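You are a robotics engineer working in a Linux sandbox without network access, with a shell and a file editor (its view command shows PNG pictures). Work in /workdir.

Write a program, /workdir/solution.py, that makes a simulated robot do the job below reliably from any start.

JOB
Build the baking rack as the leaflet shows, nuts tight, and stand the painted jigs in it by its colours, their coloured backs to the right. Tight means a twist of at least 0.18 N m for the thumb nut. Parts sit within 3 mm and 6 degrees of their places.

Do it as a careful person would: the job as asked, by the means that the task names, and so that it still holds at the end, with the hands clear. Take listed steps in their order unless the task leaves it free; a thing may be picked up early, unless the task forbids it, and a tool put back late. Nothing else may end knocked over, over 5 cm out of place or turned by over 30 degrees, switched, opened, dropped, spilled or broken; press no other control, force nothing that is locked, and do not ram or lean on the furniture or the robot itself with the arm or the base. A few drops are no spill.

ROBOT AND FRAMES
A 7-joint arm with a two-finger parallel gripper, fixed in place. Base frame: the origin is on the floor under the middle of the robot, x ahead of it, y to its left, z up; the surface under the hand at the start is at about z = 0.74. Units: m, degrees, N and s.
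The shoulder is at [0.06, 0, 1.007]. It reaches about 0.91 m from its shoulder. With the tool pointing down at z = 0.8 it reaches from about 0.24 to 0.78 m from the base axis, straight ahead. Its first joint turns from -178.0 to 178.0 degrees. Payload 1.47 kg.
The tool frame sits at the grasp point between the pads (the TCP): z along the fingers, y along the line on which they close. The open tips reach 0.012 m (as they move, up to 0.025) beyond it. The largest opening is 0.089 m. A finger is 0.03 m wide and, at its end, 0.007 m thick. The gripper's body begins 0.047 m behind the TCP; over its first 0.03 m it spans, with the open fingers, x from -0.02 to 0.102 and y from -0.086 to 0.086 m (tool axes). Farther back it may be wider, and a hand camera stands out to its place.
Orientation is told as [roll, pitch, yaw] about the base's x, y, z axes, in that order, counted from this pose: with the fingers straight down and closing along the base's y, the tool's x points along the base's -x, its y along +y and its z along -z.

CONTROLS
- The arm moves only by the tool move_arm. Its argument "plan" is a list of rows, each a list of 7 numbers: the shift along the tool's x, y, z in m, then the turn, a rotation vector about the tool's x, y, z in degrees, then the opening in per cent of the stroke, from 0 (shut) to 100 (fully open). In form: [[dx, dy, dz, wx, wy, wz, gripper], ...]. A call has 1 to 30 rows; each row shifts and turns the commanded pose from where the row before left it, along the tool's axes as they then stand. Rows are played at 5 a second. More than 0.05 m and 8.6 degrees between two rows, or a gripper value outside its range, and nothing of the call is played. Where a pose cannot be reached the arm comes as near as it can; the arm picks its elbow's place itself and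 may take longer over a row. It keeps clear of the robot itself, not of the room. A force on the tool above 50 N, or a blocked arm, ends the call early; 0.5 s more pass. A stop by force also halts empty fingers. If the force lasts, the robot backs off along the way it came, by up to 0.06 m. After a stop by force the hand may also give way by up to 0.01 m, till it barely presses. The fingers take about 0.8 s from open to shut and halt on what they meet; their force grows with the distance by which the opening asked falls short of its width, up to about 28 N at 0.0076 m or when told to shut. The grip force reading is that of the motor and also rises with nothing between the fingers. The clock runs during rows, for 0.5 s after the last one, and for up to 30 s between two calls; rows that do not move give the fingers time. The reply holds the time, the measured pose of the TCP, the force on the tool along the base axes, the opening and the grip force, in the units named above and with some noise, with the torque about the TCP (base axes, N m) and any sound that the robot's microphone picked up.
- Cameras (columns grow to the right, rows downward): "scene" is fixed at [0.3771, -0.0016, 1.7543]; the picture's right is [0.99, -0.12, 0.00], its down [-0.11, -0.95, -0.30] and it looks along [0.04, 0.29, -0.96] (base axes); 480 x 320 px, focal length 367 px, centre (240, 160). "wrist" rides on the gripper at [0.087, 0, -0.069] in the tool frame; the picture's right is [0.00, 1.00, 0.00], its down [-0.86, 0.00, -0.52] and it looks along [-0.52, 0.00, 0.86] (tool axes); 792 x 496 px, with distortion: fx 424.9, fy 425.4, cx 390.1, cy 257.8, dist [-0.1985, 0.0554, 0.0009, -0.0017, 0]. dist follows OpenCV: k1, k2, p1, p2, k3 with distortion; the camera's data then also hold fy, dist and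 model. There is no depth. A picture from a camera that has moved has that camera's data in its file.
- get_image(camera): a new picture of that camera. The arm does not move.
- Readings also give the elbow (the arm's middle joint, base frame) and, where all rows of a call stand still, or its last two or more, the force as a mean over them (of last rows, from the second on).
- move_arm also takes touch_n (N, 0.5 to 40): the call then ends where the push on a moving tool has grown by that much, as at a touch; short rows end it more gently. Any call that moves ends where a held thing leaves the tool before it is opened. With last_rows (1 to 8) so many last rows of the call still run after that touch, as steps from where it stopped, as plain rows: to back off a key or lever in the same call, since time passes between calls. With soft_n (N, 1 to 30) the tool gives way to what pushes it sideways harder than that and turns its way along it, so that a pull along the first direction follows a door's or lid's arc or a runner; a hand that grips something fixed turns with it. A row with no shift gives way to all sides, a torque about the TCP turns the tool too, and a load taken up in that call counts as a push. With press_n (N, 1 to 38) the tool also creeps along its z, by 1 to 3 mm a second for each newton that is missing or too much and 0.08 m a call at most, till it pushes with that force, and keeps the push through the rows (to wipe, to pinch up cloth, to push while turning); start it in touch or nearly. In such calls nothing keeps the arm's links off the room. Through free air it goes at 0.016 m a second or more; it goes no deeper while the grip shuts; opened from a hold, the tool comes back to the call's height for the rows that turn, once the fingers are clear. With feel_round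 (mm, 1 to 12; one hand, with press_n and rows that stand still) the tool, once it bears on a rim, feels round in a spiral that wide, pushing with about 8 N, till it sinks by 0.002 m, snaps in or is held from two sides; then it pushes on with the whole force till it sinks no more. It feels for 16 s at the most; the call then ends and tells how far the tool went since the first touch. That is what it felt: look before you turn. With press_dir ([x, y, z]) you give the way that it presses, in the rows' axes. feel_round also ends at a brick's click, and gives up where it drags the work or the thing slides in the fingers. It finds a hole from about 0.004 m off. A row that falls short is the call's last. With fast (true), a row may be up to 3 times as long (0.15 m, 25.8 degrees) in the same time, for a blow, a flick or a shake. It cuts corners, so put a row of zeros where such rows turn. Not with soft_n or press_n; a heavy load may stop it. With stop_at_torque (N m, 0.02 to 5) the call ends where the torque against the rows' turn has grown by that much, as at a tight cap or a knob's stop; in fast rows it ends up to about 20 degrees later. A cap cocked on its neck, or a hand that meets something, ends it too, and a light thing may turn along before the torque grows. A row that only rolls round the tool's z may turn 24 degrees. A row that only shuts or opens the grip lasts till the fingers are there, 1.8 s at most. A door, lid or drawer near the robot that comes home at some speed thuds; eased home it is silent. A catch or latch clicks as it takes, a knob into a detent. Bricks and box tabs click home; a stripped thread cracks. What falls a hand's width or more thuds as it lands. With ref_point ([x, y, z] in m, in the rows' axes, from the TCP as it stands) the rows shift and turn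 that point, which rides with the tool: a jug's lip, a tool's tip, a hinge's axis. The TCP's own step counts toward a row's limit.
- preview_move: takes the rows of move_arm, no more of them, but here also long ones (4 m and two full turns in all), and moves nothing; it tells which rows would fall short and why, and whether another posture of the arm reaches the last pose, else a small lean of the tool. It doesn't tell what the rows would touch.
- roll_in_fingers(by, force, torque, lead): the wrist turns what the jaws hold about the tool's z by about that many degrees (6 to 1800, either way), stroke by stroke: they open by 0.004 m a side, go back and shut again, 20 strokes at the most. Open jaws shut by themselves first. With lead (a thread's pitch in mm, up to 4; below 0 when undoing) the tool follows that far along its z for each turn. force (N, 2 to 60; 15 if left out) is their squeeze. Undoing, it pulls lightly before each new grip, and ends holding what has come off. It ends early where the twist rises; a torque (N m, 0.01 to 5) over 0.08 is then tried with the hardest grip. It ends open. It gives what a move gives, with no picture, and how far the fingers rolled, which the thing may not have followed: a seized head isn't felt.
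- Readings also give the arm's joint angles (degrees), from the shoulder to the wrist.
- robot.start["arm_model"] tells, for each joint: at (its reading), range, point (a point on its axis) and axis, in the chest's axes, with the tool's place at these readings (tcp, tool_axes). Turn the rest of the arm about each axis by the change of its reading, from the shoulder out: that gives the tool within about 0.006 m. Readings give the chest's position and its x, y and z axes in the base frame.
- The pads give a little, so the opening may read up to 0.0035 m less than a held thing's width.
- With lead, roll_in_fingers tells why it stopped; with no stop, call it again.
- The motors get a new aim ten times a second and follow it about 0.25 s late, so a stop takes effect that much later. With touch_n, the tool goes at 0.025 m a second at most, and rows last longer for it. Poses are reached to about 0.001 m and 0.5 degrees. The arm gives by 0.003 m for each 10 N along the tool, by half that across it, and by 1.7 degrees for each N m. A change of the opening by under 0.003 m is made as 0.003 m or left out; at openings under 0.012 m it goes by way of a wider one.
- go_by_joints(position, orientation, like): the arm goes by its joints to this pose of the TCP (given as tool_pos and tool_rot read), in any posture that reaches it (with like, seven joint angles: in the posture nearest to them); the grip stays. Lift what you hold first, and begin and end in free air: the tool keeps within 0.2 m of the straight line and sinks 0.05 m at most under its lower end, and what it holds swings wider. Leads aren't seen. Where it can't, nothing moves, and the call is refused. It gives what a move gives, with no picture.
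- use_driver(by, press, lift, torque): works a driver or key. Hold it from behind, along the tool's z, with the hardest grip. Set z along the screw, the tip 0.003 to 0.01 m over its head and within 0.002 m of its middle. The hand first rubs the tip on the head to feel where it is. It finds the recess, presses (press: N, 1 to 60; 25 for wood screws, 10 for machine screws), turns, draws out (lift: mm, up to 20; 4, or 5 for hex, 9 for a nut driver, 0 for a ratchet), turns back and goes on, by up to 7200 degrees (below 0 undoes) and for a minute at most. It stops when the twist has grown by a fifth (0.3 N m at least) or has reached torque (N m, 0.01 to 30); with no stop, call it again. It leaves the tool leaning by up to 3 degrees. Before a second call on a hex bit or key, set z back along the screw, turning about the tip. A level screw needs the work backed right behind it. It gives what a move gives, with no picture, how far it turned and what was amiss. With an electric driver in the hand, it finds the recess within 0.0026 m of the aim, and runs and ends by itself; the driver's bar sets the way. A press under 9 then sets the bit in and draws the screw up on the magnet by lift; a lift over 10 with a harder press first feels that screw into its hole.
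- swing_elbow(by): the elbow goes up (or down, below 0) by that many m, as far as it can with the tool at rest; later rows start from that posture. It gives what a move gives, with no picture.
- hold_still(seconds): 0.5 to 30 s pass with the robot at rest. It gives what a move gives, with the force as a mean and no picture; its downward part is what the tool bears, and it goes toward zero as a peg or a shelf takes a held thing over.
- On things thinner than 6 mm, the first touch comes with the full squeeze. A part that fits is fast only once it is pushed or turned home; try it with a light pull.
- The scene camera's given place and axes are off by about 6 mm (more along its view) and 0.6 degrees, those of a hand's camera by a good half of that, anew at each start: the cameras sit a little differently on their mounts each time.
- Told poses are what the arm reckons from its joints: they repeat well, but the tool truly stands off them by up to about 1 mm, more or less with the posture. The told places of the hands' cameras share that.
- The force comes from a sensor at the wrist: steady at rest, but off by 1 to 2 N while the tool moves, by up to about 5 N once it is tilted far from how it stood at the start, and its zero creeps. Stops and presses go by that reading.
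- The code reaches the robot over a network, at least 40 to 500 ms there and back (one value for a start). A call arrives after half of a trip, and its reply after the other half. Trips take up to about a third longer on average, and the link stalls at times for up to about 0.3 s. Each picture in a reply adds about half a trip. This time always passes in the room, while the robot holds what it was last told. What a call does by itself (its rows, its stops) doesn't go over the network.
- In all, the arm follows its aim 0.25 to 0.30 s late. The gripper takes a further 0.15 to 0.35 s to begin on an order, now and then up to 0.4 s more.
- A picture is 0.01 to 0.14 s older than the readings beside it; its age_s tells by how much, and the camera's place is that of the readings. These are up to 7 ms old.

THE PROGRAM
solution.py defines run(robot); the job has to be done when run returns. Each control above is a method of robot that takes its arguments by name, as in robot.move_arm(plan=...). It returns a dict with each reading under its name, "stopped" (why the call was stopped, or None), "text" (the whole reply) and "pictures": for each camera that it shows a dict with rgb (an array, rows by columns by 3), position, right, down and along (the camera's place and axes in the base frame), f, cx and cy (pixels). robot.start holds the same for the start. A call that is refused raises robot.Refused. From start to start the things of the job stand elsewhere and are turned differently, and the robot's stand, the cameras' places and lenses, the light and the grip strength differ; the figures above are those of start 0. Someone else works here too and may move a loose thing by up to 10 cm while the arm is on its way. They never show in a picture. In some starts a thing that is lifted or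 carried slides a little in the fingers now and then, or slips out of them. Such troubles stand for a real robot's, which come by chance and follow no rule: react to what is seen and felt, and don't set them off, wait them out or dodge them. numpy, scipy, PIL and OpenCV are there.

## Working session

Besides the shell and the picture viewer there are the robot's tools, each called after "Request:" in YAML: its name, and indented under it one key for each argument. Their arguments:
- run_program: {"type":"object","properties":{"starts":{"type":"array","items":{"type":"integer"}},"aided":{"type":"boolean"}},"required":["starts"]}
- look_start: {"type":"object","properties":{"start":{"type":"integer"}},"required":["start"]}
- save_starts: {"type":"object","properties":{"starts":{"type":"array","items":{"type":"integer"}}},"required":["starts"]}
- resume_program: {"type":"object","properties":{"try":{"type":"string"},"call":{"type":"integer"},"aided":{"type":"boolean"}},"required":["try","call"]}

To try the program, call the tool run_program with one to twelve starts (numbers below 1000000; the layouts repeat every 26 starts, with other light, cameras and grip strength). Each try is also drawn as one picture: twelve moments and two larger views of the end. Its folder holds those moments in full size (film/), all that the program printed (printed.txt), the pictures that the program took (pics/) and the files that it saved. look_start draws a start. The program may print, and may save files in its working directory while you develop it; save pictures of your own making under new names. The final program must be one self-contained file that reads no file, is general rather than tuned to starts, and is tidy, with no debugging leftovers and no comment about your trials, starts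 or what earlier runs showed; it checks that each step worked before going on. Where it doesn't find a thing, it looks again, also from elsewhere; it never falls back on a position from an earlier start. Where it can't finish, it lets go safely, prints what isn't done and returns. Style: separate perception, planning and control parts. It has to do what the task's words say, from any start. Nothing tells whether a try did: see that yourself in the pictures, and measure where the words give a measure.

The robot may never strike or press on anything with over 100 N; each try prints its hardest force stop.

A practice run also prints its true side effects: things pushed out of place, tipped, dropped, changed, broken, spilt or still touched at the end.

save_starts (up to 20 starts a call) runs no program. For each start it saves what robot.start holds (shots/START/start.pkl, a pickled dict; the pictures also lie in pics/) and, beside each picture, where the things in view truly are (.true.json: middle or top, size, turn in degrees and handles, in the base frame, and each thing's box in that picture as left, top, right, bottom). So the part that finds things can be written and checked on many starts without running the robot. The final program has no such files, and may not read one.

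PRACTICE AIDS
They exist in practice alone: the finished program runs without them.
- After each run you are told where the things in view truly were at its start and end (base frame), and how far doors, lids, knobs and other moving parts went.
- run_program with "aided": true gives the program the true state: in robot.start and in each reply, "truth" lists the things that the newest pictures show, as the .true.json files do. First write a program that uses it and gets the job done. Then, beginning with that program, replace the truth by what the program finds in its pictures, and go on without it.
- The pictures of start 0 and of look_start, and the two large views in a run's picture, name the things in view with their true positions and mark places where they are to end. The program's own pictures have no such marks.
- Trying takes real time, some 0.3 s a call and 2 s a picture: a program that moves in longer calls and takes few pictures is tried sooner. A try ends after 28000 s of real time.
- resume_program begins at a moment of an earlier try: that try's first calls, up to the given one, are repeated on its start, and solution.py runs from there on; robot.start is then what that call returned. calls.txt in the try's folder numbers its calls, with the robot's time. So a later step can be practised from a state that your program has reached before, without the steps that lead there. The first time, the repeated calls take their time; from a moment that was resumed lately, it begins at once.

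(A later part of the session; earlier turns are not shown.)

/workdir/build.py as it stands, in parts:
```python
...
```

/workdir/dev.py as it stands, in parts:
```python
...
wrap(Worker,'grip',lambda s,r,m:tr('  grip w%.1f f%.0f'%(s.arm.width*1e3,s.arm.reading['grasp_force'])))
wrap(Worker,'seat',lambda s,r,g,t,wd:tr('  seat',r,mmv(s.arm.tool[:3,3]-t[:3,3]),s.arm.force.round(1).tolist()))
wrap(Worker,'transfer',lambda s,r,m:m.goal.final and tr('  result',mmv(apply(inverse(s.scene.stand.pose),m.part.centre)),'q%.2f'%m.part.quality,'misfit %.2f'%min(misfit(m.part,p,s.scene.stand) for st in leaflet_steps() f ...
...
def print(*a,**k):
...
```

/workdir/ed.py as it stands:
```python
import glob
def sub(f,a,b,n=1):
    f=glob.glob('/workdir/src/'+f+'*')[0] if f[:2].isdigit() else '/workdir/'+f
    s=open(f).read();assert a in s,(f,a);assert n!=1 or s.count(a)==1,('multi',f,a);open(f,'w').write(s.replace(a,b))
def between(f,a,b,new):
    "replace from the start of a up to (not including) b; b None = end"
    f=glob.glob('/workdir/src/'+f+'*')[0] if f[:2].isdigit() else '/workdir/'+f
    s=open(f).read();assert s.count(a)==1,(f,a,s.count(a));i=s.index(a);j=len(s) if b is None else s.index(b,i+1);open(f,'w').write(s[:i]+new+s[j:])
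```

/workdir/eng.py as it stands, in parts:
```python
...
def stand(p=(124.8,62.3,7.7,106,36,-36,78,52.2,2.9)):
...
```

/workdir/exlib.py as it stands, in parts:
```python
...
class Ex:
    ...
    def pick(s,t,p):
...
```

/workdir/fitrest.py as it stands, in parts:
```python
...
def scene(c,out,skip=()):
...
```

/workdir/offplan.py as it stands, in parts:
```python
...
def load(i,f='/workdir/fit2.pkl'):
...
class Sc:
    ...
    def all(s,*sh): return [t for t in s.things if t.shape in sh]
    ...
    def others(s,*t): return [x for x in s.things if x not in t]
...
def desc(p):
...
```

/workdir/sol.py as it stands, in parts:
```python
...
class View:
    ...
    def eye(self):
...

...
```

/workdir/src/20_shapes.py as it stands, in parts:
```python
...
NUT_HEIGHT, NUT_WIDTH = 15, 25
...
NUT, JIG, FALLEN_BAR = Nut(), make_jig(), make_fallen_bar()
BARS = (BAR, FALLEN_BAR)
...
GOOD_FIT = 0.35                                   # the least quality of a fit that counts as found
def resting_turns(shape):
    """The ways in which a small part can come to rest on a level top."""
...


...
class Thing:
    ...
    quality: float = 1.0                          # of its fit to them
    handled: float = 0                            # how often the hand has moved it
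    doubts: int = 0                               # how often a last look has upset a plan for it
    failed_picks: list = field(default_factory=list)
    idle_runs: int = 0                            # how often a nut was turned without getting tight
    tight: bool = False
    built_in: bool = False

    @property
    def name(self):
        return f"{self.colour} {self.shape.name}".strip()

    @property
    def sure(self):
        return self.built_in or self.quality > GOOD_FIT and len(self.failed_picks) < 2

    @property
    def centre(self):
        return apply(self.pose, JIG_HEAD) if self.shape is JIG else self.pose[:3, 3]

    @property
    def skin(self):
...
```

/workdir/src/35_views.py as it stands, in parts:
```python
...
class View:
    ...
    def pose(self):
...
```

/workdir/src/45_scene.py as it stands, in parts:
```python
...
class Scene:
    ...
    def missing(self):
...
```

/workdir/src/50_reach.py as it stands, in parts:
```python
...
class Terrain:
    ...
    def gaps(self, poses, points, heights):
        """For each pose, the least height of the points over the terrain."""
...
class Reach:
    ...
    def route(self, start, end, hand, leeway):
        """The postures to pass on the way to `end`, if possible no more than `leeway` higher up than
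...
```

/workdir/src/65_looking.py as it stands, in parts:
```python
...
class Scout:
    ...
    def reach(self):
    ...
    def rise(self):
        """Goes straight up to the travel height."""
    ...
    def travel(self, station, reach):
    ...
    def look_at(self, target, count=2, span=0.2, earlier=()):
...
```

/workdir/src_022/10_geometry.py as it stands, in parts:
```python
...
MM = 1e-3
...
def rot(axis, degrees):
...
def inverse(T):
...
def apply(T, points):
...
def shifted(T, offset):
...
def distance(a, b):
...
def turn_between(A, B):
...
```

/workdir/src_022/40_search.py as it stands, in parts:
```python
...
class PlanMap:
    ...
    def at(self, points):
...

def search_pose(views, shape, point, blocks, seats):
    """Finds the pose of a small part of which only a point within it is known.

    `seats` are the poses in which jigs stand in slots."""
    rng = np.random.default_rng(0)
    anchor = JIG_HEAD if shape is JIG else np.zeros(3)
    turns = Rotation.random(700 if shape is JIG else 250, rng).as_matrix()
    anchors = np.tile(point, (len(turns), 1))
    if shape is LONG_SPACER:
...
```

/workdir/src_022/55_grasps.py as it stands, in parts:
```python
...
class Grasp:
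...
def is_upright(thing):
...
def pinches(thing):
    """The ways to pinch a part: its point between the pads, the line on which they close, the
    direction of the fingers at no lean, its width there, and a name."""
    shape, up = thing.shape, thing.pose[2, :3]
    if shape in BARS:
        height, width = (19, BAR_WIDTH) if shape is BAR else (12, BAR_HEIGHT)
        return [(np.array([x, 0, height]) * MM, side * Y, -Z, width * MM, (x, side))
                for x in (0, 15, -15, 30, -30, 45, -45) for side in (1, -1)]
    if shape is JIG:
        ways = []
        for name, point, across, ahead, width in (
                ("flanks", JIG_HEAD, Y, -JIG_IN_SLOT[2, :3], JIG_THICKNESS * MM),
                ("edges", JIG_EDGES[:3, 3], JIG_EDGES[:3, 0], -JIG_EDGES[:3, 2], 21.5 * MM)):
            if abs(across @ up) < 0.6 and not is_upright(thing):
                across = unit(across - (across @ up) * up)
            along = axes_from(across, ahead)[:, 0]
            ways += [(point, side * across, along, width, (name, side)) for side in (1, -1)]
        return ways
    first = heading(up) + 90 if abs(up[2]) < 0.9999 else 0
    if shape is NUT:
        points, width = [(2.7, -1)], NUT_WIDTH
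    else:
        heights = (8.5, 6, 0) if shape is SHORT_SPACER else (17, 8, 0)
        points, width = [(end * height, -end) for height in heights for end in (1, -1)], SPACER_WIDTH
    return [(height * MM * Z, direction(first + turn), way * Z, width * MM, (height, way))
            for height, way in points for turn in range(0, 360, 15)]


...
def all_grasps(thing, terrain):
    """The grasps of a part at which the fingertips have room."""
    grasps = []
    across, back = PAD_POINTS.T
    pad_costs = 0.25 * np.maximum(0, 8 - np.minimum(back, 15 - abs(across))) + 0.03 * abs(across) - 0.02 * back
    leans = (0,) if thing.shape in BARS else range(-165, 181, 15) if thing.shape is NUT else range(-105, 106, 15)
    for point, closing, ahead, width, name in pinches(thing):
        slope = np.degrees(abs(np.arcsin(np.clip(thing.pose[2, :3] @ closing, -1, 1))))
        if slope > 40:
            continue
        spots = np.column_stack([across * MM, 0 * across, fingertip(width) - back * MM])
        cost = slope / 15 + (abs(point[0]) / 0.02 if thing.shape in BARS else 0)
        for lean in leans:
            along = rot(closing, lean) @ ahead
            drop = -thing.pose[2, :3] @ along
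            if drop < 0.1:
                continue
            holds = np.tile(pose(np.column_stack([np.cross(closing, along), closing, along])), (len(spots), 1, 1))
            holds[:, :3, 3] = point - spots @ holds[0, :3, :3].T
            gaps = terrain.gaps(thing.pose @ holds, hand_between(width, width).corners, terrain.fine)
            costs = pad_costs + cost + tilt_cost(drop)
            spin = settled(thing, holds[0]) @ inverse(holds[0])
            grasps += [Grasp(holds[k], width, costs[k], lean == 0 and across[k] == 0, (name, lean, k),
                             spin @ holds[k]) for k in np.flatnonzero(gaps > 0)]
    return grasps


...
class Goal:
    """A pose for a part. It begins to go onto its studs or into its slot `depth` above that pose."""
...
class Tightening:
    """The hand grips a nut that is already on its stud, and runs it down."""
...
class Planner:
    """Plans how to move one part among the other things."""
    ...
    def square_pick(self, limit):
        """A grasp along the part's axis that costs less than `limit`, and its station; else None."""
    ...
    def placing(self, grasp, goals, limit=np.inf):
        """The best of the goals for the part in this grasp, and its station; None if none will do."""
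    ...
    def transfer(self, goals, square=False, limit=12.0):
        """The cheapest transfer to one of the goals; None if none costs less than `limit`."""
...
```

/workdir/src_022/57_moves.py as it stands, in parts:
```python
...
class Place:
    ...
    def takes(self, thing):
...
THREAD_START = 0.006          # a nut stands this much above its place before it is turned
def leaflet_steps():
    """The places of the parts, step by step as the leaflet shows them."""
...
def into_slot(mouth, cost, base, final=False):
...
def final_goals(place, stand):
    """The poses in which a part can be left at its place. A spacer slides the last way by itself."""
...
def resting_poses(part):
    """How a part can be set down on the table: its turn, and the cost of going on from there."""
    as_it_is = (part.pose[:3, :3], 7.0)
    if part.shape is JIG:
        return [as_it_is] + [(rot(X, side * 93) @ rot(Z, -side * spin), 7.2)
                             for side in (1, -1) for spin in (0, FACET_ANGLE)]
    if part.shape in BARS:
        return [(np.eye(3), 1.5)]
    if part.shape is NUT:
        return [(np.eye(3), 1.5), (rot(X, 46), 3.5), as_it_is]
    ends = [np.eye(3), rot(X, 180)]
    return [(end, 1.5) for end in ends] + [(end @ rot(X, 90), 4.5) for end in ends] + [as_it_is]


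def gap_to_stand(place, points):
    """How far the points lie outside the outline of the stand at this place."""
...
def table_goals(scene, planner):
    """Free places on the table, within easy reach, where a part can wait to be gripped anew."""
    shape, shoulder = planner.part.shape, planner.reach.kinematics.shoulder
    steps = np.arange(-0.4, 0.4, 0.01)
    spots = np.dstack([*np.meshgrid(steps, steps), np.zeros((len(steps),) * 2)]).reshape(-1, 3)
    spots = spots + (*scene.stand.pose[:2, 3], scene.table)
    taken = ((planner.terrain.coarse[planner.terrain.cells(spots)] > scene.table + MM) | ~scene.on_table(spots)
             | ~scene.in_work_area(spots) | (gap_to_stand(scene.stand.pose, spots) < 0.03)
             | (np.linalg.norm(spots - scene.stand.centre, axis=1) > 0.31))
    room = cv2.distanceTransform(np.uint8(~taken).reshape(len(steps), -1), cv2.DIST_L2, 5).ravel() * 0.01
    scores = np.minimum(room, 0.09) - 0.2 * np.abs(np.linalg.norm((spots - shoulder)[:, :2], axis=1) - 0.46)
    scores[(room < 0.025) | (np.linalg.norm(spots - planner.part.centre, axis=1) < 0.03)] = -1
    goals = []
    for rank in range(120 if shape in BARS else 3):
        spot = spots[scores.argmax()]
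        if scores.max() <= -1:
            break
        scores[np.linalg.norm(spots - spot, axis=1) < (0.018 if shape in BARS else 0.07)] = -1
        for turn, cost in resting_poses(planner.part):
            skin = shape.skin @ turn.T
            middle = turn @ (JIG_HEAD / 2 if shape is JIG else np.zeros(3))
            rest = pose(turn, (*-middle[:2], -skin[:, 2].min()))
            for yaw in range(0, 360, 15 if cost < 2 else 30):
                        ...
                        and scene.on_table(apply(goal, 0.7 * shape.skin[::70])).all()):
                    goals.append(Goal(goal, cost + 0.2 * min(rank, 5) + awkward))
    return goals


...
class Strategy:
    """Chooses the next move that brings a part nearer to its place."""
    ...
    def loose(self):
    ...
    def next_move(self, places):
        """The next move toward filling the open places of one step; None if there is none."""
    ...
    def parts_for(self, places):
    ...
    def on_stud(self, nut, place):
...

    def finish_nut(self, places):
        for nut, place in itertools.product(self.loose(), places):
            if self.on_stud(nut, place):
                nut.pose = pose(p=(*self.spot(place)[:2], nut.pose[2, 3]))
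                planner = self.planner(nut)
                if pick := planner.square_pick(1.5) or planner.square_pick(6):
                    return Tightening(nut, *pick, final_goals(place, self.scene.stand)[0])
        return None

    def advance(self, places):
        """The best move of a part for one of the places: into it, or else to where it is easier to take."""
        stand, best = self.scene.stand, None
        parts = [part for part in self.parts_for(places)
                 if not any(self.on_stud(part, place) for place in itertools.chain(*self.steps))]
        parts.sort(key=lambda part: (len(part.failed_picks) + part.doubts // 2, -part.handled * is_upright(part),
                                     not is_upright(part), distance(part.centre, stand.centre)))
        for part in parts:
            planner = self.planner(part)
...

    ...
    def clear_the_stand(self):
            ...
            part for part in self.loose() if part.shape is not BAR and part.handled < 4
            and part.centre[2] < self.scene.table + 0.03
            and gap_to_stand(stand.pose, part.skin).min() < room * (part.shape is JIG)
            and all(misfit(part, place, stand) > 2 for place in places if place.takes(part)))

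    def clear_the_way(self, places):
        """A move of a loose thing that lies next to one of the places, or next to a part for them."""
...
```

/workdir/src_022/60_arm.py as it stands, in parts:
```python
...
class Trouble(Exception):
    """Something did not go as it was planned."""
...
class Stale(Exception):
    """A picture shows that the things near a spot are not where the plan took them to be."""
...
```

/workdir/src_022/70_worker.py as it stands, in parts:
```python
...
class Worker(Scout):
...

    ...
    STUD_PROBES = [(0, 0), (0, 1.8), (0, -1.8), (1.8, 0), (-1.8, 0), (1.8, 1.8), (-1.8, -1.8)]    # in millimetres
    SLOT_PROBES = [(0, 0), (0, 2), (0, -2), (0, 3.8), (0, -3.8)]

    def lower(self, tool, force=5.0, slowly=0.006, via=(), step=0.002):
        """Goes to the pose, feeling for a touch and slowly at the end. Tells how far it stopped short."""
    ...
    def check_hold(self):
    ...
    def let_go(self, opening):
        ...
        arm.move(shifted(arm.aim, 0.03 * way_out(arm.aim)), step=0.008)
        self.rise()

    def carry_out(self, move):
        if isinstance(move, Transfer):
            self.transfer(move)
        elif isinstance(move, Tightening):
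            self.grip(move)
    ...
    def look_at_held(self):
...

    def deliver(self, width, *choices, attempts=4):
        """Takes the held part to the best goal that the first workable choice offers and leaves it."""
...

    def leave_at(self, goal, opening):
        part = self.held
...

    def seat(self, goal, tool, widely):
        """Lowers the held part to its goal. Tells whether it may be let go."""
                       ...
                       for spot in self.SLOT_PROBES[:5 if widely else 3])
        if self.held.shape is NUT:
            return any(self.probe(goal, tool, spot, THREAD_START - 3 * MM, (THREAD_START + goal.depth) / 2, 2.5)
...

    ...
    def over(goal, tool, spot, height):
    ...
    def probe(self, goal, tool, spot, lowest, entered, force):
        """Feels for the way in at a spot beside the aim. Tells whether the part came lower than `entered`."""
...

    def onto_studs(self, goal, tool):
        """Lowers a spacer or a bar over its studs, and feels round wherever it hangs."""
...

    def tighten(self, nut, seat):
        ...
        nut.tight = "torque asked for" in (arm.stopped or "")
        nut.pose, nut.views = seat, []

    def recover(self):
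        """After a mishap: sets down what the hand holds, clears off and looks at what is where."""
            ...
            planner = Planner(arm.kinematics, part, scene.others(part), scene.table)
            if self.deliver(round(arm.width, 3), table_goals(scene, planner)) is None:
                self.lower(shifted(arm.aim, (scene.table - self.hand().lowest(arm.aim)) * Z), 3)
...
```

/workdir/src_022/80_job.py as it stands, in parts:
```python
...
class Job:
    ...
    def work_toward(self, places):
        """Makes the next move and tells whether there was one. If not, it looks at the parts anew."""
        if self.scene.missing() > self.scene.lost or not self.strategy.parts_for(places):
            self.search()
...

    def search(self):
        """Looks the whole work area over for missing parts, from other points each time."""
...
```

```bash
cd /workdir; python - <<'E'
from ed import *
sub('55','''        cost = slope / 15 + (abs(point[0]) / 0.02 if thing.shape in BARS else 0)
''','''        cost = slope / 15 + (abs(point[0]) / 0.02 if thing.shape in BARS else 0)
        cost += 3 * (name[0] == "edges" and is_upright(thing))    # it may spin either way in the fingers
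''')
between('57','    as_it_is = ','    if part.shape in BARS:','''    as_it_is = (part.pose[:3, :3], 7.0)
    if part.shape is JIG:
        aslant = [(rot(axis, angle), 10) for axis in (X, Y) for angle in (60, -60)]    # on its hook, to tip over
        return [(turn, 7.2) for turn in resting_turns(JIG)] + [as_it_is] * int(abs(part.pose[2, 2]) < 0.5) + aslant
''')
sub('57','''    scores = np.minimum(room, 0.09) - 0.2 * np.abs(np.linalg.norm((spots - shoulder)[:, :2], axis=1) - 0.46)
''','''    brinks = np.maximum(0, 0.08 - scene.table_map.at(spots))
    scores = (np.minimum(room, 0.09) - 0.7 * brinks
              - 0.2 * np.abs(np.linalg.norm((spots - shoulder)[:, :2], axis=1) - 0.46))
''')
sub('57','''        spot = spots[scores.argmax()]
''','''        spot, brink = spots[scores.argmax()], brinks[scores.argmax()]
''')
sub('57','''                    goals.append(Goal(goal, cost + 0.2 * min(rank, 5) + awkward))
''','''                    shut_in = shape is JIG and gap_to_stand(scene.stand.pose, apply(goal, JIG.wire)).min() < 0.033
                    goals.append(Goal(goal, cost + 0.2 * min(rank, 5) + awkward + 30 * brink + 2 * shut_in))
''')
between('57','    def finish_nut','    def advance','''    def finish_nut(self, places):
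        """A nut that is on its stud is run down or, if it will not take the thread, taken off again."""
        for nut, place in itertools.product(self.loose(), places):
            if self.on_stud(nut, place):
                nut.pose = pose(p=(*self.spot(place)[:2], nut.pose[2, 3]))
                planner = self.planner(nut)
                if nut.idle_runs > 1 and distance(nut.centre, self.spot(place)) > THREAD_START - 2 * MM:
                    return planner.transfer(table_goals(self.scene, planner), True)
                if pick := planner.square_pick(1.5) or planner.square_pick(6):
                    return Tightening(nut, *pick, final_goals(place, self.scene.stand)[0])
        return None

''')
sub('57','''        parts.sort(key=lambda part: (len(part.failed_picks) + part.doubts // 2, -part.handled * is_upright(part),
                                     not is_upright(part), distance(part.centre, stand.centre)))
''','''        parts.sort(key=lambda part: (len(part.failed_picks) + part.doubts // 2 + (part.quality < GOOD_FIT - 0.1),
                                     -part.handled * is_upright(part), not is_upright(part),
                                     distance(part.centre, stand.centre)))
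''')
sub('57','''            and part.centre[2] < self.scene.table + 0.03
''','''            and not (part.shape is JIG and is_upright(part)) and not any(self.on_stud(part, place) for place in places)
''')
# worker
sub('70','''    SLOT_PROBES = [(0, 0), (0, 2), (0, -2), (0, 3.8), (0, -3.8)]
''','''    SLOT_PROBES = [(0, across) for across in (0, 2.2, -2.2, 4.4, -4.4, 6.6, -6.6)]
''')
sub('70','''        self.rise()
        self.look_at_held()
        goal = self.deliver(move.grasp.width, [move.goal], move.choices)
        if goal is None:
            raise Trouble(f"the {part.name} would not go into its place")
''','''        part.idle_runs = 0
        self.rise()
        self.look_at_held()
        if not self.deliver(move.grasp.width, [move.goal], move.choices):
            print(f"the {part.name} would not go into its place")
            self.recover()
            raise Stale(move.goal.pose[:3, 3])
''')
between('70','    def deliver(','    def leave_at','''    def deliver(self, width, *choices):
        """Takes the held part to the best goal that the first workable choice offers and leaves it.
        Tells whether that worked."""
        part, refusals = self.held, 0
        for _ in range(4):
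            planner = Planner(self.arm.kinematics, part, self.scene.others(part), self.scene.table)
            grasp = Grasp(self.hold, width)
            placings = (planner.placing(grasp, goals) for goals in choices)
            goal, station = next(filter(None, placings), (None, None))
            if goal is None or refusals > (0 if part.shape is JIG and goal.base else 2):
                break
            try:
                self.travel(station, planner.reach)
            except NoWay:
                continue
            self.check_hold()
            if not self.lower(shifted(station.tool, (goal.depth + 0.014) * Z), slowly=0):
                self.look_at_held()
                tool = goal.pose @ self.hold
                if distance(tool[:3, 3], station.tool[:3, 3]) < 5 * MM and turn_between(tool, station.tool) < 10:
                    if self.seat(goal, tool):
                        self.leave_at(goal, station.opening)
                        return True
                    refusals += 1
            self.rise()
            self.look_at_held()
        return False

''')
between('70','    def seat(','        if self.held.shape is NUT:','''    def seat(self, goal, tool):
        """Lowers the held part to its goal. Tells whether it may be let go."""
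        if goal.base is None:
            return self.lower(shifted(tool, -MM * Z), 3) < 8 * MM
        if self.held.shape is JIG:
            return self.into_slot(goal, tool)
''')
sub('70','''    def onto_studs(self''','''    def into_slot(self, goal, tool):
        """Feels across a slot for its mouth and, where the hook begins to go in, pushes it home."""
        spots, sidesteps = list(self.SLOT_PROBES), 2
        while spots:
            spot = spots.pop(0)
            if self.probe(goal, tool, spot, goal.depth - 10 * MM, goal.depth - 2.5 * MM, 3.5):
                if self.lower(self.over(goal, tool, spot, 6 * MM), 7, goal.depth) < 3 * MM:
                    self.lower(self.over(goal, tool, spot, 0), 4, goal.depth)
                    return True
                if spot[0] == 0 and sidesteps:
                    spots, sidesteps = [(3.5, spot[1]), (-3.5, spot[1]), *spots], sidesteps - 1
        return False

    def onto_studs(self''')
sub('70','''        nut.pose, nut.views = seat, []
''','''        nut.pose, nut.views, nut.idle_runs = seat, [], nut.idle_runs + (not nut.tight)
''')
sub('70','if self.deliver(round(arm.width, 3), table_goals(scene, planner)) is None:','if not self.deliver(round(arm.width, 3), table_goals(scene, planner)):')
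between('80','        if self.scene.missing() > self.scene.lost or','    def search','''        if (self.scene.missing() > self.scene.lost
                or all(len(part.failed_picks) > 2 for part in self.strategy.parts_for(places))):
            self.search()
        move = self.strategy.next_move(places)
        if move:
            self.worker.carry_out(move)
            return True
        print("no move was found for: " + ", ".join(place.name for place in places))
        for part in self.strategy.parts_for(places):
            self.worker.look_at(part.centre, 3, 0.17)
        self.search()
        return False

''')
sub('dev.py',"lambda s,r,g,t,wd:","lambda s,r,g,t:")
E
python build.py; cat /tmp/rp/a.log | cut -c1-330; sed -n 1,200p offplan.py | cut -c1-220
```

```text
0 17 miss0 bronze jig@[294,-80,5]t90:LOST
18 29 miss0 bronze jig@[293,-80,5]t90:ok
61  miss0 slotted bar@[33,156,14]t0:[-0.3,-2.3,0.0]/0q0.91
62 63 miss0 slotted bar@[34,156,14]t0:ok
102 103 miss0 bronze jig@[294,-80,5]t90:[2.4,-2.0,1.2]/1q0.55
22_107 {'n': 1400, 'lost': 1, 'bad': 57, 'e': 1.21, 'removed': 0, 'ghost': 0} cpu 66
53 54 miss0 -short spacer +short spacer[57.8,-127.9,12.0]q0.96 short spacer@[310,-27,12]t0:[1.9,-1.1,-0.4]/0q0.95
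63  miss0 slotted bar@[-2,-216,14]t0:[2.1,-0.9,-0.1]/0q0.82
64  miss0 slotted bar@[-2,-216,14]t0:ok
67  miss0 short spacer@[310,-27,12]t0:ok
142 144 miss0 +nut[90.9,-194.7,12.9]q0.49
22_118 {'n': 2279, 'lost': 0, 'bad': 12, 'e': 1.18, 'removed': 1, 'ghost': 0} cpu 129
import os;os.environ['OPENBLAS_NUM_THREADS']='1'
from sol import *
import pickle,time,sys
SH={'stand':STAND,'bar':BAR,'holder':HOLDER,'board':PEG_BOARD,'board2':OTHER_BOARD,'leaflet':LEAFLET,'short':SHORT_SPACER,'long':LONG_SPACER,'nut':NUT}
def load(i,f='/workdir/fit2.pkl'):
    A=pickle.load(open(f,'rb'))[i or 100]
    th=[Thing(SH.get(k,JIG),T.copy(),'' if k in SH else k) for k,T,sc in A if not(k=='nut' and sc<.45)]
    L=[t for t in th if t.shape is LEAFLET][0];th.append(Thing(LEAFLET,L.pose@pose(p=(.62,0,0))))
    for t in th:
        if t.shape in SMALL_PARTS:
            if t.shape is not JIG and abs(t.pose[2,2])>.995: t.pose[:3,:3]=turn_onto(t.pose[:3,2],Z*np.sign(t.pose[2,2]))@t.pose[:3,:3]
            low=t.skin[:,2].min()-.74
            if low<.002: t.pose[2,3]-=low
    return th,Kinematics(pickle.load(open(f'/workdir/shots/{i}/start.pkl','rb')))
class Sc:
    table=.74
    def __init__(s,th,i): s.things=th;s.five=i==5;s.stand=s.all(STAND)[0];s.F=s.all(LEAFLET)[0].pose@pose(p=(.014-.095*(i==5),-.1243,0))
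    def all(s,*sh): return [t for t in s.things if t.shape in sh]
    def on_table(s,p): q=apply(inverse(s.F),p);return (q[...,0]>-.317-.095*s.five)&(q[...,1]>-.244)&(q[...,1]<.25)&(q[...,0]<.35)
    def others(s,*t): return [x for x in s.things if x not in t]
    def in_work_area(s,p): return apply(inverse(s.F),p)[...,0]<.345
    slots=Scene.slots
tilt=lambda T:round(np.degrees(np.arccos(-T[2,2]*.9999)))
def desc(p):
    if p is None: return 'None'
    if isinstance(p,Roll): return f'roll/{p.cost:.1f}'
    if isinstance(p,Slide): return f"{'pull' if p.grasp else 'drag'}{distance(p.end[:3,3],p.pick.tool[:3,3])*1e3:.0f},{turn_between(p.end,p.pick.tool):.0f}/{p.cost:.1f}"
    return f"{'F' if p.goal.final else p.goal.base.shape.name[0].upper() if p.goal.base else 'T'}{tilt(p.pick.tool)}>{tilt(p.place.tool)}/{p.cost:.1f}"
def swung(st,part,shift):
    "crude physics of a drag: the tail gives way"
    ter=st.planner(part).terrain;sk=thinned(part.skin,2*MM);c=part.centre;g=ter.height_at(c);a=0
    M=lambda s,a:pose(rot(Z,a),c+s*shift)@pose(p=-c)
    for s in np.linspace(0,1,int(np.linalg.norm(shift)/.002)+2):
        a=min((a,a+4,a-4),key=lambda b:(ter.height_at(apply(M(s,b),sk))>np.maximum(sk[:,2],g)+MM).sum()+1.5*(b!=a))
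    return M(1,a)
if __name__=='__main__':
  for i in map(int,sys.argv[1:]):
    th,kin=load(i);sc=Sc(th,i);steps=leaflet_steps();st=Strategy(kin,sc,steps);t0=time.time();out=[];q=kin.home
    for step in steps:
        todo=list(step);log=[];n=0
        while todo:
            n+=1
            if not st.parts_for(todo): out.append('none:'+todo[0].shape.name);[setattr(p,'part',1) for p in todo];break
            m=st.next_move(todo) if n<6*len(step) else None
            if not m: pickle.dump(([(t.name,t.pose,t.built_in) for t in th],0),open(f'v/fail{i}.pkl','wb'));log.append('FAIL%s'%[(apply(inverse(sc.F),t.centre)*1e3).round().tolist() for t in st.parts_for(todo)]);[setattr
            if m.cost>2.5 and not(m.part.shape is JIG and m.cost<4 and m.goal.final) or isinstance(m,Slide): log.append(m.part.name[:2]+str(th.index(m.part))+':'+desc(m))
            m.part.handled+=.25 if isinstance(m,Slide) and not m.grasp else 1
            if isinstance(m,Slide):
                M=m.end@inverse(m.pick.tool)
                if not m.grasp: M=swung(st,m.part,M[:3,3])
                for t in ([sc.stand]+[t for t in th if t.built_in] if m.grasp else [m.part]): t.pose=M@t.pose
                if m.grasp: sc.stand.handled+=1;log[-1]+='>%.0f'%(st.overreach(sc.stand.pose)*1e3)
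                continue
            P=st.planner(m.part)
            for k,(a,b,h) in enumerate(((q,m.pick.posture,hand_between(.03,.03)),(m.pick.posture,m.place.posture,P.loaded_hand(m.grasp)))):
                if not P.reach.route(a,b,h): log.append('NOROUTE%d'%(k+1));pickle.dump((P.reach,a,b,h),open(f'v/route{i}_{k}.pkl','wb'))
            q=m.place.posture;m.part.pose=m.goal.pose@(inverse(JIG_ENTERING)@JIG_IN_SLOT if m.part.shape is JIG and m.goal.base else np.eye(4))
            if m.goal.final: pl=min(todo,key=lambda p:distance(st.spot(p),m.part.pose[:3,3]));todo.remove(pl);m.part.built_in=True;pl.part=m.part
        if log: out.append(' '.join(log))
    print(i,'%.0fs'%(time.time()-t0),' | '.join(out),flush=True)
```

```bash
cd /workdir; grep -H "PLAN.*nut@" runs/0{18,20,21,22}_*/trace.txt | grep -v "up1.00\|up0.99" | sed 's/runs.0//;s/start//;s/.trace.txt//' | cut -c1-150 | awk '{k=$1; c[k]++; if(c[k]<=7) print}' | head -50; python - <<'E'
import pickle,numpy as np
A=pickle.load(open('fit2.pkl','rb'))
for i in sorted(A):
    if i<26 or i==100: print(i,[(round(T[2,2],1),round((T[2,3]-.74)*1e3),round(float(sc),1)) for k,T,sc in A[i] if k=='nut' and (T[2,2]<.95 or T[2,3]<.7455 or sc<.6)].__repr__().replace('np.float64',''),end='; ')
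E
```

```text
18_27: 614  68 PLAN rear right nut :: nut@[273.5, -101.5, 10.0] up0.91 q1.00 F24>1/1.6 ((2.7, -1), 0) pad[0.0, 4.0] open9
18_29: 820  77 PLAN front left nut :: nut@[-199.0, 163.9, 9.8] up0.93 q1.00 F22>1/2.6 ((2.7, -1), 0) pad[0.0, 4.0] open9
18_29:1063  92 PLAN front right nut :: nut@[-257.5, 56.0, 11.6] up0.55 q1.00 T12>45/3.8 ((2.7, -1), 45) pad[-10.5, 4.3] open9
18_30:1006  72 PLAN front right nut :: nut@[255.3, -206.2, 11.3] up0.62 q1.00 T7>45/4.0 ((2.7, -1), 45) pad[-11.6, 3.3] open9
18_40:1150  90 PLAN front right nut :: nut@[195.8, -235.4, 13.1] up-0.07 q1.00 T4>5/5.2 ((2.7, -1), -90) pad[6.0, 8.0] open9
18_40:1196  93 PLAN front right nut :: nut@[65.9, -176.6, 13.6] up-0.16 q0.48 T9>1/6.9 ((2.7, -1), 90) pad[0.0, 8.0] open9
18_40:1206  96 PLAN front right nut :: nut@[65.9, -176.6, 13.6] up-0.16 q0.25 T9>1/6.9 ((2.7, -1), 90) pad[0.0, 8.0] open9
18_40:1217  99 PLAN front right nut :: nut@[65.9, -176.6, 13.6] up-0.16 q0.25 T9>1/6.9 ((2.7, -1), 90) pad[0.0, 8.0] open9
18_40:1227 101 PLAN front right nut :: nut@[65.9, -176.6, 13.6] up-0.16 q0.24 T9>1/6.9 ((2.7, -1), 90) pad[0.0, 8.0] open9
18_40:1237 102 PLAN front right nut :: nut@[65.9, -176.6, 13.6] up-0.16 q0.30 T9>1/6.9 ((2.7, -1), 90) pad[0.0, 8.0] open9
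18_40:1247 104 PLAN front right nut :: nut@[65.9, -176.6, 13.6] up-0.16 q0.23 T9>1/6.9 ((2.7, -1), 90) pad[0.0, 8.0] open9
18_40:1257 107 PLAN front right nut :: nut@[65.9, -176.6, 13.6] up-0.16 q0.20 T9>1/6.9 ((2.7, -1), 90) pad[0.0, 8.0] open9
18_40:1268 109 PLAN front right nut :: nut@[65.9, -176.6, 13.6] up-0.16 q0.28 T9>1/6.9 ((2.7, -1), 90) pad[0.0, 8.0] open9
18_40:1278 111 PLAN front right nut :: nut@[65.9, -176.6, 13.6] up-0.16 q0.26 T9>1/6.9 ((2.7, -1), 90) pad[0.0, 8.0] open9
18_40:1288 113 PLAN front right nut :: nut@[65.9, -176.6, 13.6] up-0.16 q0.30 T9>1/6.9 ((2.7, -1), 90) pad[0.0, 8.0] open9
18_40:1299 116 PLAN front right nut :: nut@[65.9, -176.6, 13.6] up-0.16 q0.22 T9>1/6.9 ((2.7, -1), 90) pad[0.0, 8.0] open9
18_40:1309 118 PLAN front right nut :: nut@[65.9, -176.6, 13.6] up-0.16 q0.20 T9>1/6.9 ((2.7, -1), 90) pad[0.0, 8.0] open9
18_40:1320 120 PLAN front right nut :: nut@[65.9, -176.6, 13.6] up-0.16 q0.19 T9>1/6.9 ((2.7, -1), 90) pad[0.0, 8.0] open9
18_40:1330 123 PLAN front right nut :: nut@[65.9, -176.6, 13.6] up-0.16 q0.24 T9>1/6.9 ((2.7, -1), 90) pad[0.0, 8.0] open9
18_40:1340 125 PLAN front right nut :: nut@[65.9, -176.6, 13.6] up-0.16 q0.23 T9>1/6.9 ((2.7, -1), 90) pad[0.0, 8.0] open9
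18_40:1351 128 PLAN front right nut :: nut@[65.9, -176.6, 13.6] up-0.16 q0.27 T9>1/6.9 ((2.7, -1), 90) pad[0.0, 8.0] open9
18_40:1362 130 PLAN front right nut :: nut@[65.9, -176.6, 13.6] up-0.16 q0.24 T9>1/6.9 ((2.7, -1), 90) pad[0.0, 8.0] open9
18_40:1372 133 PLAN front right nut :: nut@[65.9, -176.6, 13.6] up-0.16 q0.18 T9>1/6.9 ((2.7, -1), 90) pad[0.0, 8.0] open9
18_40:1382 135 PLAN front right nut :: nut@[65.9, -176.6, 13.6] up-0.16 q0.21 T9>1/6.9 ((2.7, -1), 90) pad[0.0, 8.0] open9
18_40:1392 137 PLAN front right nut :: nut@[65.9, -176.6, 13.6] up-0.16 q0.28 T9>1/6.9 ((2.7, -1), 90) pad[0.0, 8.0] open9
18_40:1402 139 PLAN front right nut :: nut@[65.9, -176.6, 13.6] up-0.16 q0.26 T9>1/6.9 ((2.7, -1), 90) pad[0.0, 8.0] open9
18_40:1412 142 PLAN front right nut :: nut@[65.9, -176.6, 13.6] up-0.16 q0.24 T9>1/6.9 ((2.7, -1), 90) pad[0.0, 8.0] open9
18_40:1423 144 PLAN front right nut :: nut@[65.9, -176.6, 13.6] up-0.16 q0.29 T9>1/6.9 ((2.7, -1), 90) pad[0.0, 8.0] open9
18_40:1434 147 PLAN front right nut :: nut@[65.9, -176.6, 13.6] up-0.16 q0.27 T9>1/6.9 ((2.7, -1), 90) pad[0.0, 8.0] open9
18_40:1444 149 PLAN front right nut :: nut@[65.9, -176.6, 13.6] up-0.16 q0.23 T9>1/6.9 ((2.7, -1), 90) pad[0.0, 8.0] open9
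18_40:1455 152 PLAN front right nut :: nut@[65.9, -176.6, 13.6] up-0.16 q0.32 T9>1/6.9 ((2.7, -1), 90) pad[0.0, 8.0] open9
20_74: 826 219 PLAN 1 front right spacer :: nut@[144.5, -103.3, 11.5] up0.50 q1.00 T15>45/4.4 ((2.7, -1), 45) pad[-10.5, 4.3] open9
20_76:1278 176 PLAN 1 front right nut :: nut@[168.2, -134.1, 10.9] up0.69 q1.00 T16>30/3.6 ((2.7, -1), -30) pad[11.6, 3.3] open9
22_105: 954  67 PLAN 1 front right nut :: nut@[273.9, -100.5, 9.8] up0.91 q0.52 T14>15/3.6 ((2.7, -1), -15) pad[0.0, 4.0] open9
22_107: 856  86 PLAN 2 front left nut :: nut@[-197.6, 163.9, 9.9] up0.90 q0.01 F26>1/1.8 ((2.7, -1), 0) pad[0.0, 4.0] open9
22_107:1057  95 PLAN 1 front right nut :: nut@[-260.8, 53.6, 13.7] up-0.75 q0.12 drag36/8.5
22_108: 959  67 PLAN 1 front right nut :: nut@[255.0, -206.0, 11.3] up0.56 q0.17 T56>1/4.2 ((2.7, -1), 0) pad[-9.0, 5.5] open9
22_118:1167  95 PLAN 1 front right nut :: nut@[195.2, -239.2, 7.7] up-1.00 q0.23 T1>1/8.3 ((2.7, -1), 180) pad[10.5, 4.3] open9
22_118:1178  99 PLAN 1 front right nut :: nut@[195.5, -240.4, 7.8] up-1.00 q0.06 T1>1/8.3 ((2.7, -1), 180) pad[10.5, 4.3] open9
22_118:1190 105 PLAN 1 front right nut :: nut@[196.0, -239.5, 7.8] up-1.00 q0.11 T1>1/8.3 ((2.7, -1), 180) pad[10.5, 4.3] open9
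22_118:1235 108 PLAN 1 front right nut :: nut@[78.1, -177.3, 7.7] up-1.00 q-0.09 T1>1/10.0 ((2.7, -1), 180) pad[0.0, 4.0] open9
22_118:1244 111 PLAN 1 front right nut :: nut@[79.2, -178.3, 7.7] up-1.00 q-0.16 T1>1/10.0 ((2.7, -1), 180) pad[0.0, 4.0] open9
22_118:1252 114 PLAN 1 front right nut :: nut@[79.7, -178.2, 7.7] up-1.00 q0.05 T1>1/10.0 ((2.7, -1), 180) pad[0.0, 4.0] open9
22_118:1293 118 PLAN 1 front right nut :: nut@[42.7, -170.4, 7.7] up-1.00 q0.04 T1>1/12.0 ((2.7, -1), 180) pad[0.0, 4.0] open9
22_118:1302 122 PLAN 1 front right nut :: nut@[43.0, -171.8, 7.7] up-1.00 q0.07 T1>1/12.0 ((2.7, -1), 180) pad[0.0, 4.0] open9
22_118:1310 127 PLAN 1 front right nut :: nut@[42.6, -172.3, 7.7] up-1.00 q0.06 T1>1/12.0 ((2.7, -1), 180) pad[0.0, 4.0] open9
22_118:1344 133 PLAN 1 front right nut :: nut@[89.3, -195.0, 13.2] up-0.99 q0.28 T6>6/8.2 ((2.7, -1), 180) pad[0.0, 4.0] open9
22_118:1356 137 PLAN 1 front right nut :: nut@[89.4, -194.9, 13.2] up-0.99 q-0.08 T6>6/8.2 ((2.7, -1), 180) pad[0.0, 4.0] open9
22_118:1366 140 PLAN 1 front right nut :: nut@[89.1, -195.0, 13.2] up-0.99 q-0.23 T6>6/8.2 ((2.7, -1), 180) pad[0.0, 4.0] open9
22_118:1397 144 PLAN 1 front right nut :: nut@[89.1, -195.0, 13.2] up-0.99 q-0.12 T6>6/8.3 ((2.7, -1), 180) pad[0.0, 4.0] open9
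1 [((0.9), 9, 0.7)]; 2 []; 3 [((0.6), 11, 0.7), ((0.9), 9, 0.6)]; 4 [((0.6), 11, 0.6)]; 5 [((0.7), 11, 0.8), ((0.7), 10, 0.7)]; 6 []; 7 []; 8 []; 9 [((-0.1), 13, 0.6)]; 10 []; 11 []; 12 [((0.0), 13, 0.5)]; 13 []; 14 [((-0.1), 12, 0.6)]; 15 [((1.0), 8, 0.6), ((1.0), 20, 0.6), ((1.0), 19, 0.6), ((1.0), 8, 0.6)]; 16 [((-1.0), 7, 0.3)]; 17 []; 18 []; 19 [((1.0), 19, 0.6), ((0.3), 8, 0.4)]; 20 []; 21 []; 22 [((0.5), 13, 0.6)]; 23 [((-0.0), 13, 0.7), ((0.6), 12, 0.6)]; 24 [((0.7), 11, 0.6)]; 25 [((-0.9), 13, 0.4)]; 100 [((0.3), 9, 0.3)]; 
```

```bash
cd /workdir; python - <<'E'
from ed import *
sub('57','''        return [(np.eye(3), 1.5), (rot(X, 46), 3.5), as_it_is]
''','''        return [(np.eye(3), 1.5), (rot(X, 46), 3.5), (rot(X, 90), 5.5),
                (part.pose[:3, :3], 7 - 4 * min(0, part.pose[2, 2]))]
''')
sub('offplan.py','P.reach.route(a,b,h)','P.reach.route(a,b,h,1)')
sub('offplan.py','''    def others(s,*t)''','''    @property
    def table_map(s):
        class M:
            def at(p): q=apply(inverse(s.F),p);return .018+np.minimum(q[...,0]+.317+.095*s.five,q[...,1]+.244)
        return M
    def others(s,*t)''')
E
python build.py; cat > offnut.py <<'E'
from offplan import *
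rng=np.random.default_rng(int(sys.argv[1]))
for i in map(int,sys.argv[2:]):
  for tl in(180,90):
    th,kin=load(i);sc=Sc(th,i);steps=leaflet_steps();st=Strategy(kin,sc,steps)
    for p in steps[0]+steps[1]:
        t=[t for t in th if p.takes(t)][0];t.pose=sc.stand.pose@p.pose;t.built_in=True;p.part=t
    for t in sc.all(NUT): th.remove(t)
    nut=Thing(NUT,np.eye(4));th.append(nut);P=st.planner(nut)
    while 1:
        c=apply(sc.F,(rng.uniform(-.3,.3),rng.uniform(-.24,.1),0));R=rot(Z,rng.uniform(0,360))@rot(X,tl);nut.pose=pose(R,(*c[:2],.74-(NUT.skin@R[2]).min()))
        if P.terrain.gaps(nut.pose[None],NUT.skin,P.terrain.fine)[0]>-1e-4 and gap_to_stand(sc.stand.pose,nut.skin).min()>0: break
    log=[];t0=time.time()
    for n in range(7):
        m=st.advance(steps[2]) or st.clear_the_way(steps[2]);log.append((m and m.part is not nut and m.part.name or '')+desc(m))
        if not m or getattr(m,'goal',0) and m.goal.final: break
        m.part.handled+=.25 if isinstance(m,Slide) else 1
        m.part.pose=m.end@inverse(m.pick.tool)@m.part.pose if isinstance(m,Slide) else m.goal.pose;log[-1]+='u%.1f'%nut.pose[2,2]
    print(i,tl,(apply(inverse(sc.F),c)[:2]*1e3).round(),'%.0fs'%(time.time()-t0),*log,flush=True)
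E
python offnut.py 1 3 14 16 25 9 5 2 7 11; cat /tmp/rp/a.log | tail -n +13| cut -c1-330
```

```text
3 180 [ 7. 83.] 19s drag36,0/10.4u-1.0 drag42,0/10.4u-1.0 T1>1/13.0u-1.0 T1>1/15.0u-1.0 T1>1/17.0u-1.0 T1>1/19.0u-1.0 None
3 90 [ -28. -194.] 3s T15>29/6.0u0.7 T16>30/4.0u1.0 F1>1/-0.0
14 180 [-132.  -75.] 25s drag20,0/9.2u-1.0 T1>1/12.5u-1.0 T1>1/14.4u-1.0 T1>1/16.4u-1.0 T1>1/18.5u-1.0 pink jigdrag20,0/11.2u-1.0 blue jigdrag36,0/10.5u-1.0
14 90 [277.   6.] 3s T30>14/5.3u0.7 T31>15/3.6u1.0 F1>1/-0.1
16 180 [-134. -185.] 29s T1>1/11.9u-1.0 T1>1/14.0u-1.0 T1>1/16.0u-1.0 T1>1/17.9u-1.0 pink jigdrag74,0/12.3u-1.0 bronze jigH13>74/8.4u-1.0 None
16 90 [  10. -201.] 4s T15>29/5.3u0.7 T31>15/3.6u1.0 F1>1/-0.1
25 180 [  56. -152.] 19s T1>1/11.9u-1.0 T1>1/14.0u-1.0 T1>1/16.0u-1.0 T1>1/18.0u-1.0 blue jigH1>3/1.6u-1.0 None
25 90 [  6. -66.] 3s T15>29/5.1u0.7 T46>1/3.8u1.0 F1>1/-0.0
9 180 [-185. -212.] 24s drag10,0/8.8u-1.0 T1>1/12.6u-1.0 T1>1/14.4u-1.0 T1>1/16.5u-1.0 T1>1/18.4u-1.0 green jigdrag15,0/11.9u-1.0 green jigH7>74/7.6u-1.0
9 90 [217.  58.] 9s drag64,0/13.2u0.0 T45>45/10.0u0.0 T15>29/5.3u0.7 T16>30/3.6u1.0 F1>1/-0.0
5 180 [-136. -238.] 24s T30>30/14.4u-1.0 T1>1/14.0u-1.0 T1>1/16.0u-1.0 T1>1/18.0u-1.0 pink jigdrag150,0/13.0u-1.0 None
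5 90 [ 278. -189.] 4s T15>29/5.3u0.7 T16>30/3.9u1.0 F1>1/-0.0
2 180 [ 199. -219.] 26s T1>1/12.0u-1.0 T1>1/14.0u-1.0 T1>1/16.0u-1.0 T1>1/18.0u-1.0 drag22,0/17.0u-1.0 pink jigdrag36,0/10.6u-1.0 pink jigT1>5/9.3u-1.0
2 90 [ 115. -179.] 5s T15>29/5.5u0.7 T46>1/4.0u1.0 F1>1/-0.0
7 180 [135. -18.] 24s drag57,0/10.3u-1.0 drag78,0/10.9u-1.0 drag45,0/10.4u-1.0 T1>1/13.5u-1.0 T1>1/15.4u-1.0 T1>1/17.4u-1.0 T1>1/19.4u-1.0
7 90 [ 298. -157.] 6s T15>1/8.4u0.0 T45>11/6.5u0.7 T16>30/3.5u1.0 F1>1/-0.1
11 180 [ 119. -196.] 30s T1>1/12.0u-1.0 T1>1/14.0u-1.0 T1>1/15.9u-1.0 T1>1/18.0u-1.0 bronze jigT1>5/9.8u-1.0 drag22,0/17.0u-1.0 pink jigdrag22,0/11.3u-1.0
11 90 [-81. -88.] 6s T1>1/5.5u0.0 T30>14/5.3u0.7 T16>30/3.6u1.0 F1>1/-0.0
34 35 miss0 -blue jig +blue jig[-130.4,-85.0,6.4]q0.80
38 39 miss0 -blue jig +blue jig[-120.5,-88.3,7.7]q0.74 blue jig@[-132,-67,6]t85:[-0.2,-1.6,3.1]/2q0.74
52  miss0 blue jig@[-132,-67,6]t85:ok
22_122 {'n': 901, 'lost': 0, 'bad': 2, 'e': 1.22, 'removed': 2, 'ghost': 0} cpu 207
```

```bash
cd /workdir; python - <<'E'
from ed import *
sub('55','points, width = [(2.7, -1)], NUT_WIDTH','points, width = [(2.7 if up[2] > -0.9 else 1.0, -1)], NUT_WIDTH')
sub('57','(rot(X, 90), 5.5),','(rot(X, 90), 5.5), (rot(X, 105), 6),')
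E
python build.py; python offnut.py 1 3 14 16 25 9 5 2 7 11 | grep " 180 "
```

```text
3 180 [ 7. 83.] 19s drag28,0/10.1u-1.0 drag50,0/10.4u-1.0 T1>1/12.4u-1.0 T60>15/10.0u-0.3 T15>15/13.7u-0.3 T15>15/15.5u-0.3 T15>15/17.5u-0.3
14 180 [-132.  -75.] 7s drag20,0/9.0u-1.0 T60>15/9.8u-0.3 T60>11/7.2u0.7 T16>30/3.8u1.0 F1>1/-0.0
16 180 [-134. -185.] 6s T60>15/10.1u-0.3 T1>15/5.9u0.0 T15>29/5.3u0.7 T31>15/3.6u1.0 F1>1/-0.1
25 180 [  56. -152.] 29s T60>15/9.7u-0.3 T1>1/10.3u-0.3 T1>1/12.2u-0.3 T1>1/14.3u-0.3 T1>1/16.2u-0.3 T1>1/18.3u-0.3 blue jigH1>3/1.6u-0.3
9 180 [-185. -212.] 11s T1>1/11.5u-1.0 T60>15/9.7u-0.3 T1>15/5.9u0.0 T15>29/5.3u0.7 T16>30/3.6u1.0 F1>1/-0.0
5 180 [-136. -238.] 40s T60>15/10.4u-0.3 T15>15/10.6u-0.3 T15>15/12.5u-0.3 T15>15/14.5u-0.3 T15>15/16.5u-0.3 T15>15/18.5u-0.3 pink jigdrag150,0/13.0u-0.3
2 180 [ 199. -219.] 29s T60>15/9.7u-0.3 T15>15/10.6u-0.3 T15>15/12.5u-0.3 T1>1/14.3u-0.3 T15>15/16.5u-0.3 T1>1/18.3u-0.3 pink jigdrag36,0/10.6u-0.3
7 180 [135. -18.] 21s drag78,0/10.4u-1.0 drag99,0/10.7u-1.0 T1>1/12.4u-1.0 T1>1/14.3u-1.0 T1>1/16.3u-1.0 T1>1/18.4u-1.0 T60>15/9.7u-0.3
11 180 [ 119. -196.] 23s T60>15/10.0u-0.3 T1>1/10.3u-0.3 T1>1/12.2u-0.3 T1>1/14.3u-0.3 T1>1/16.2u-0.3 T1>1/18.3u-0.3 bronze jigT1>5/9.8u-0.3
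```

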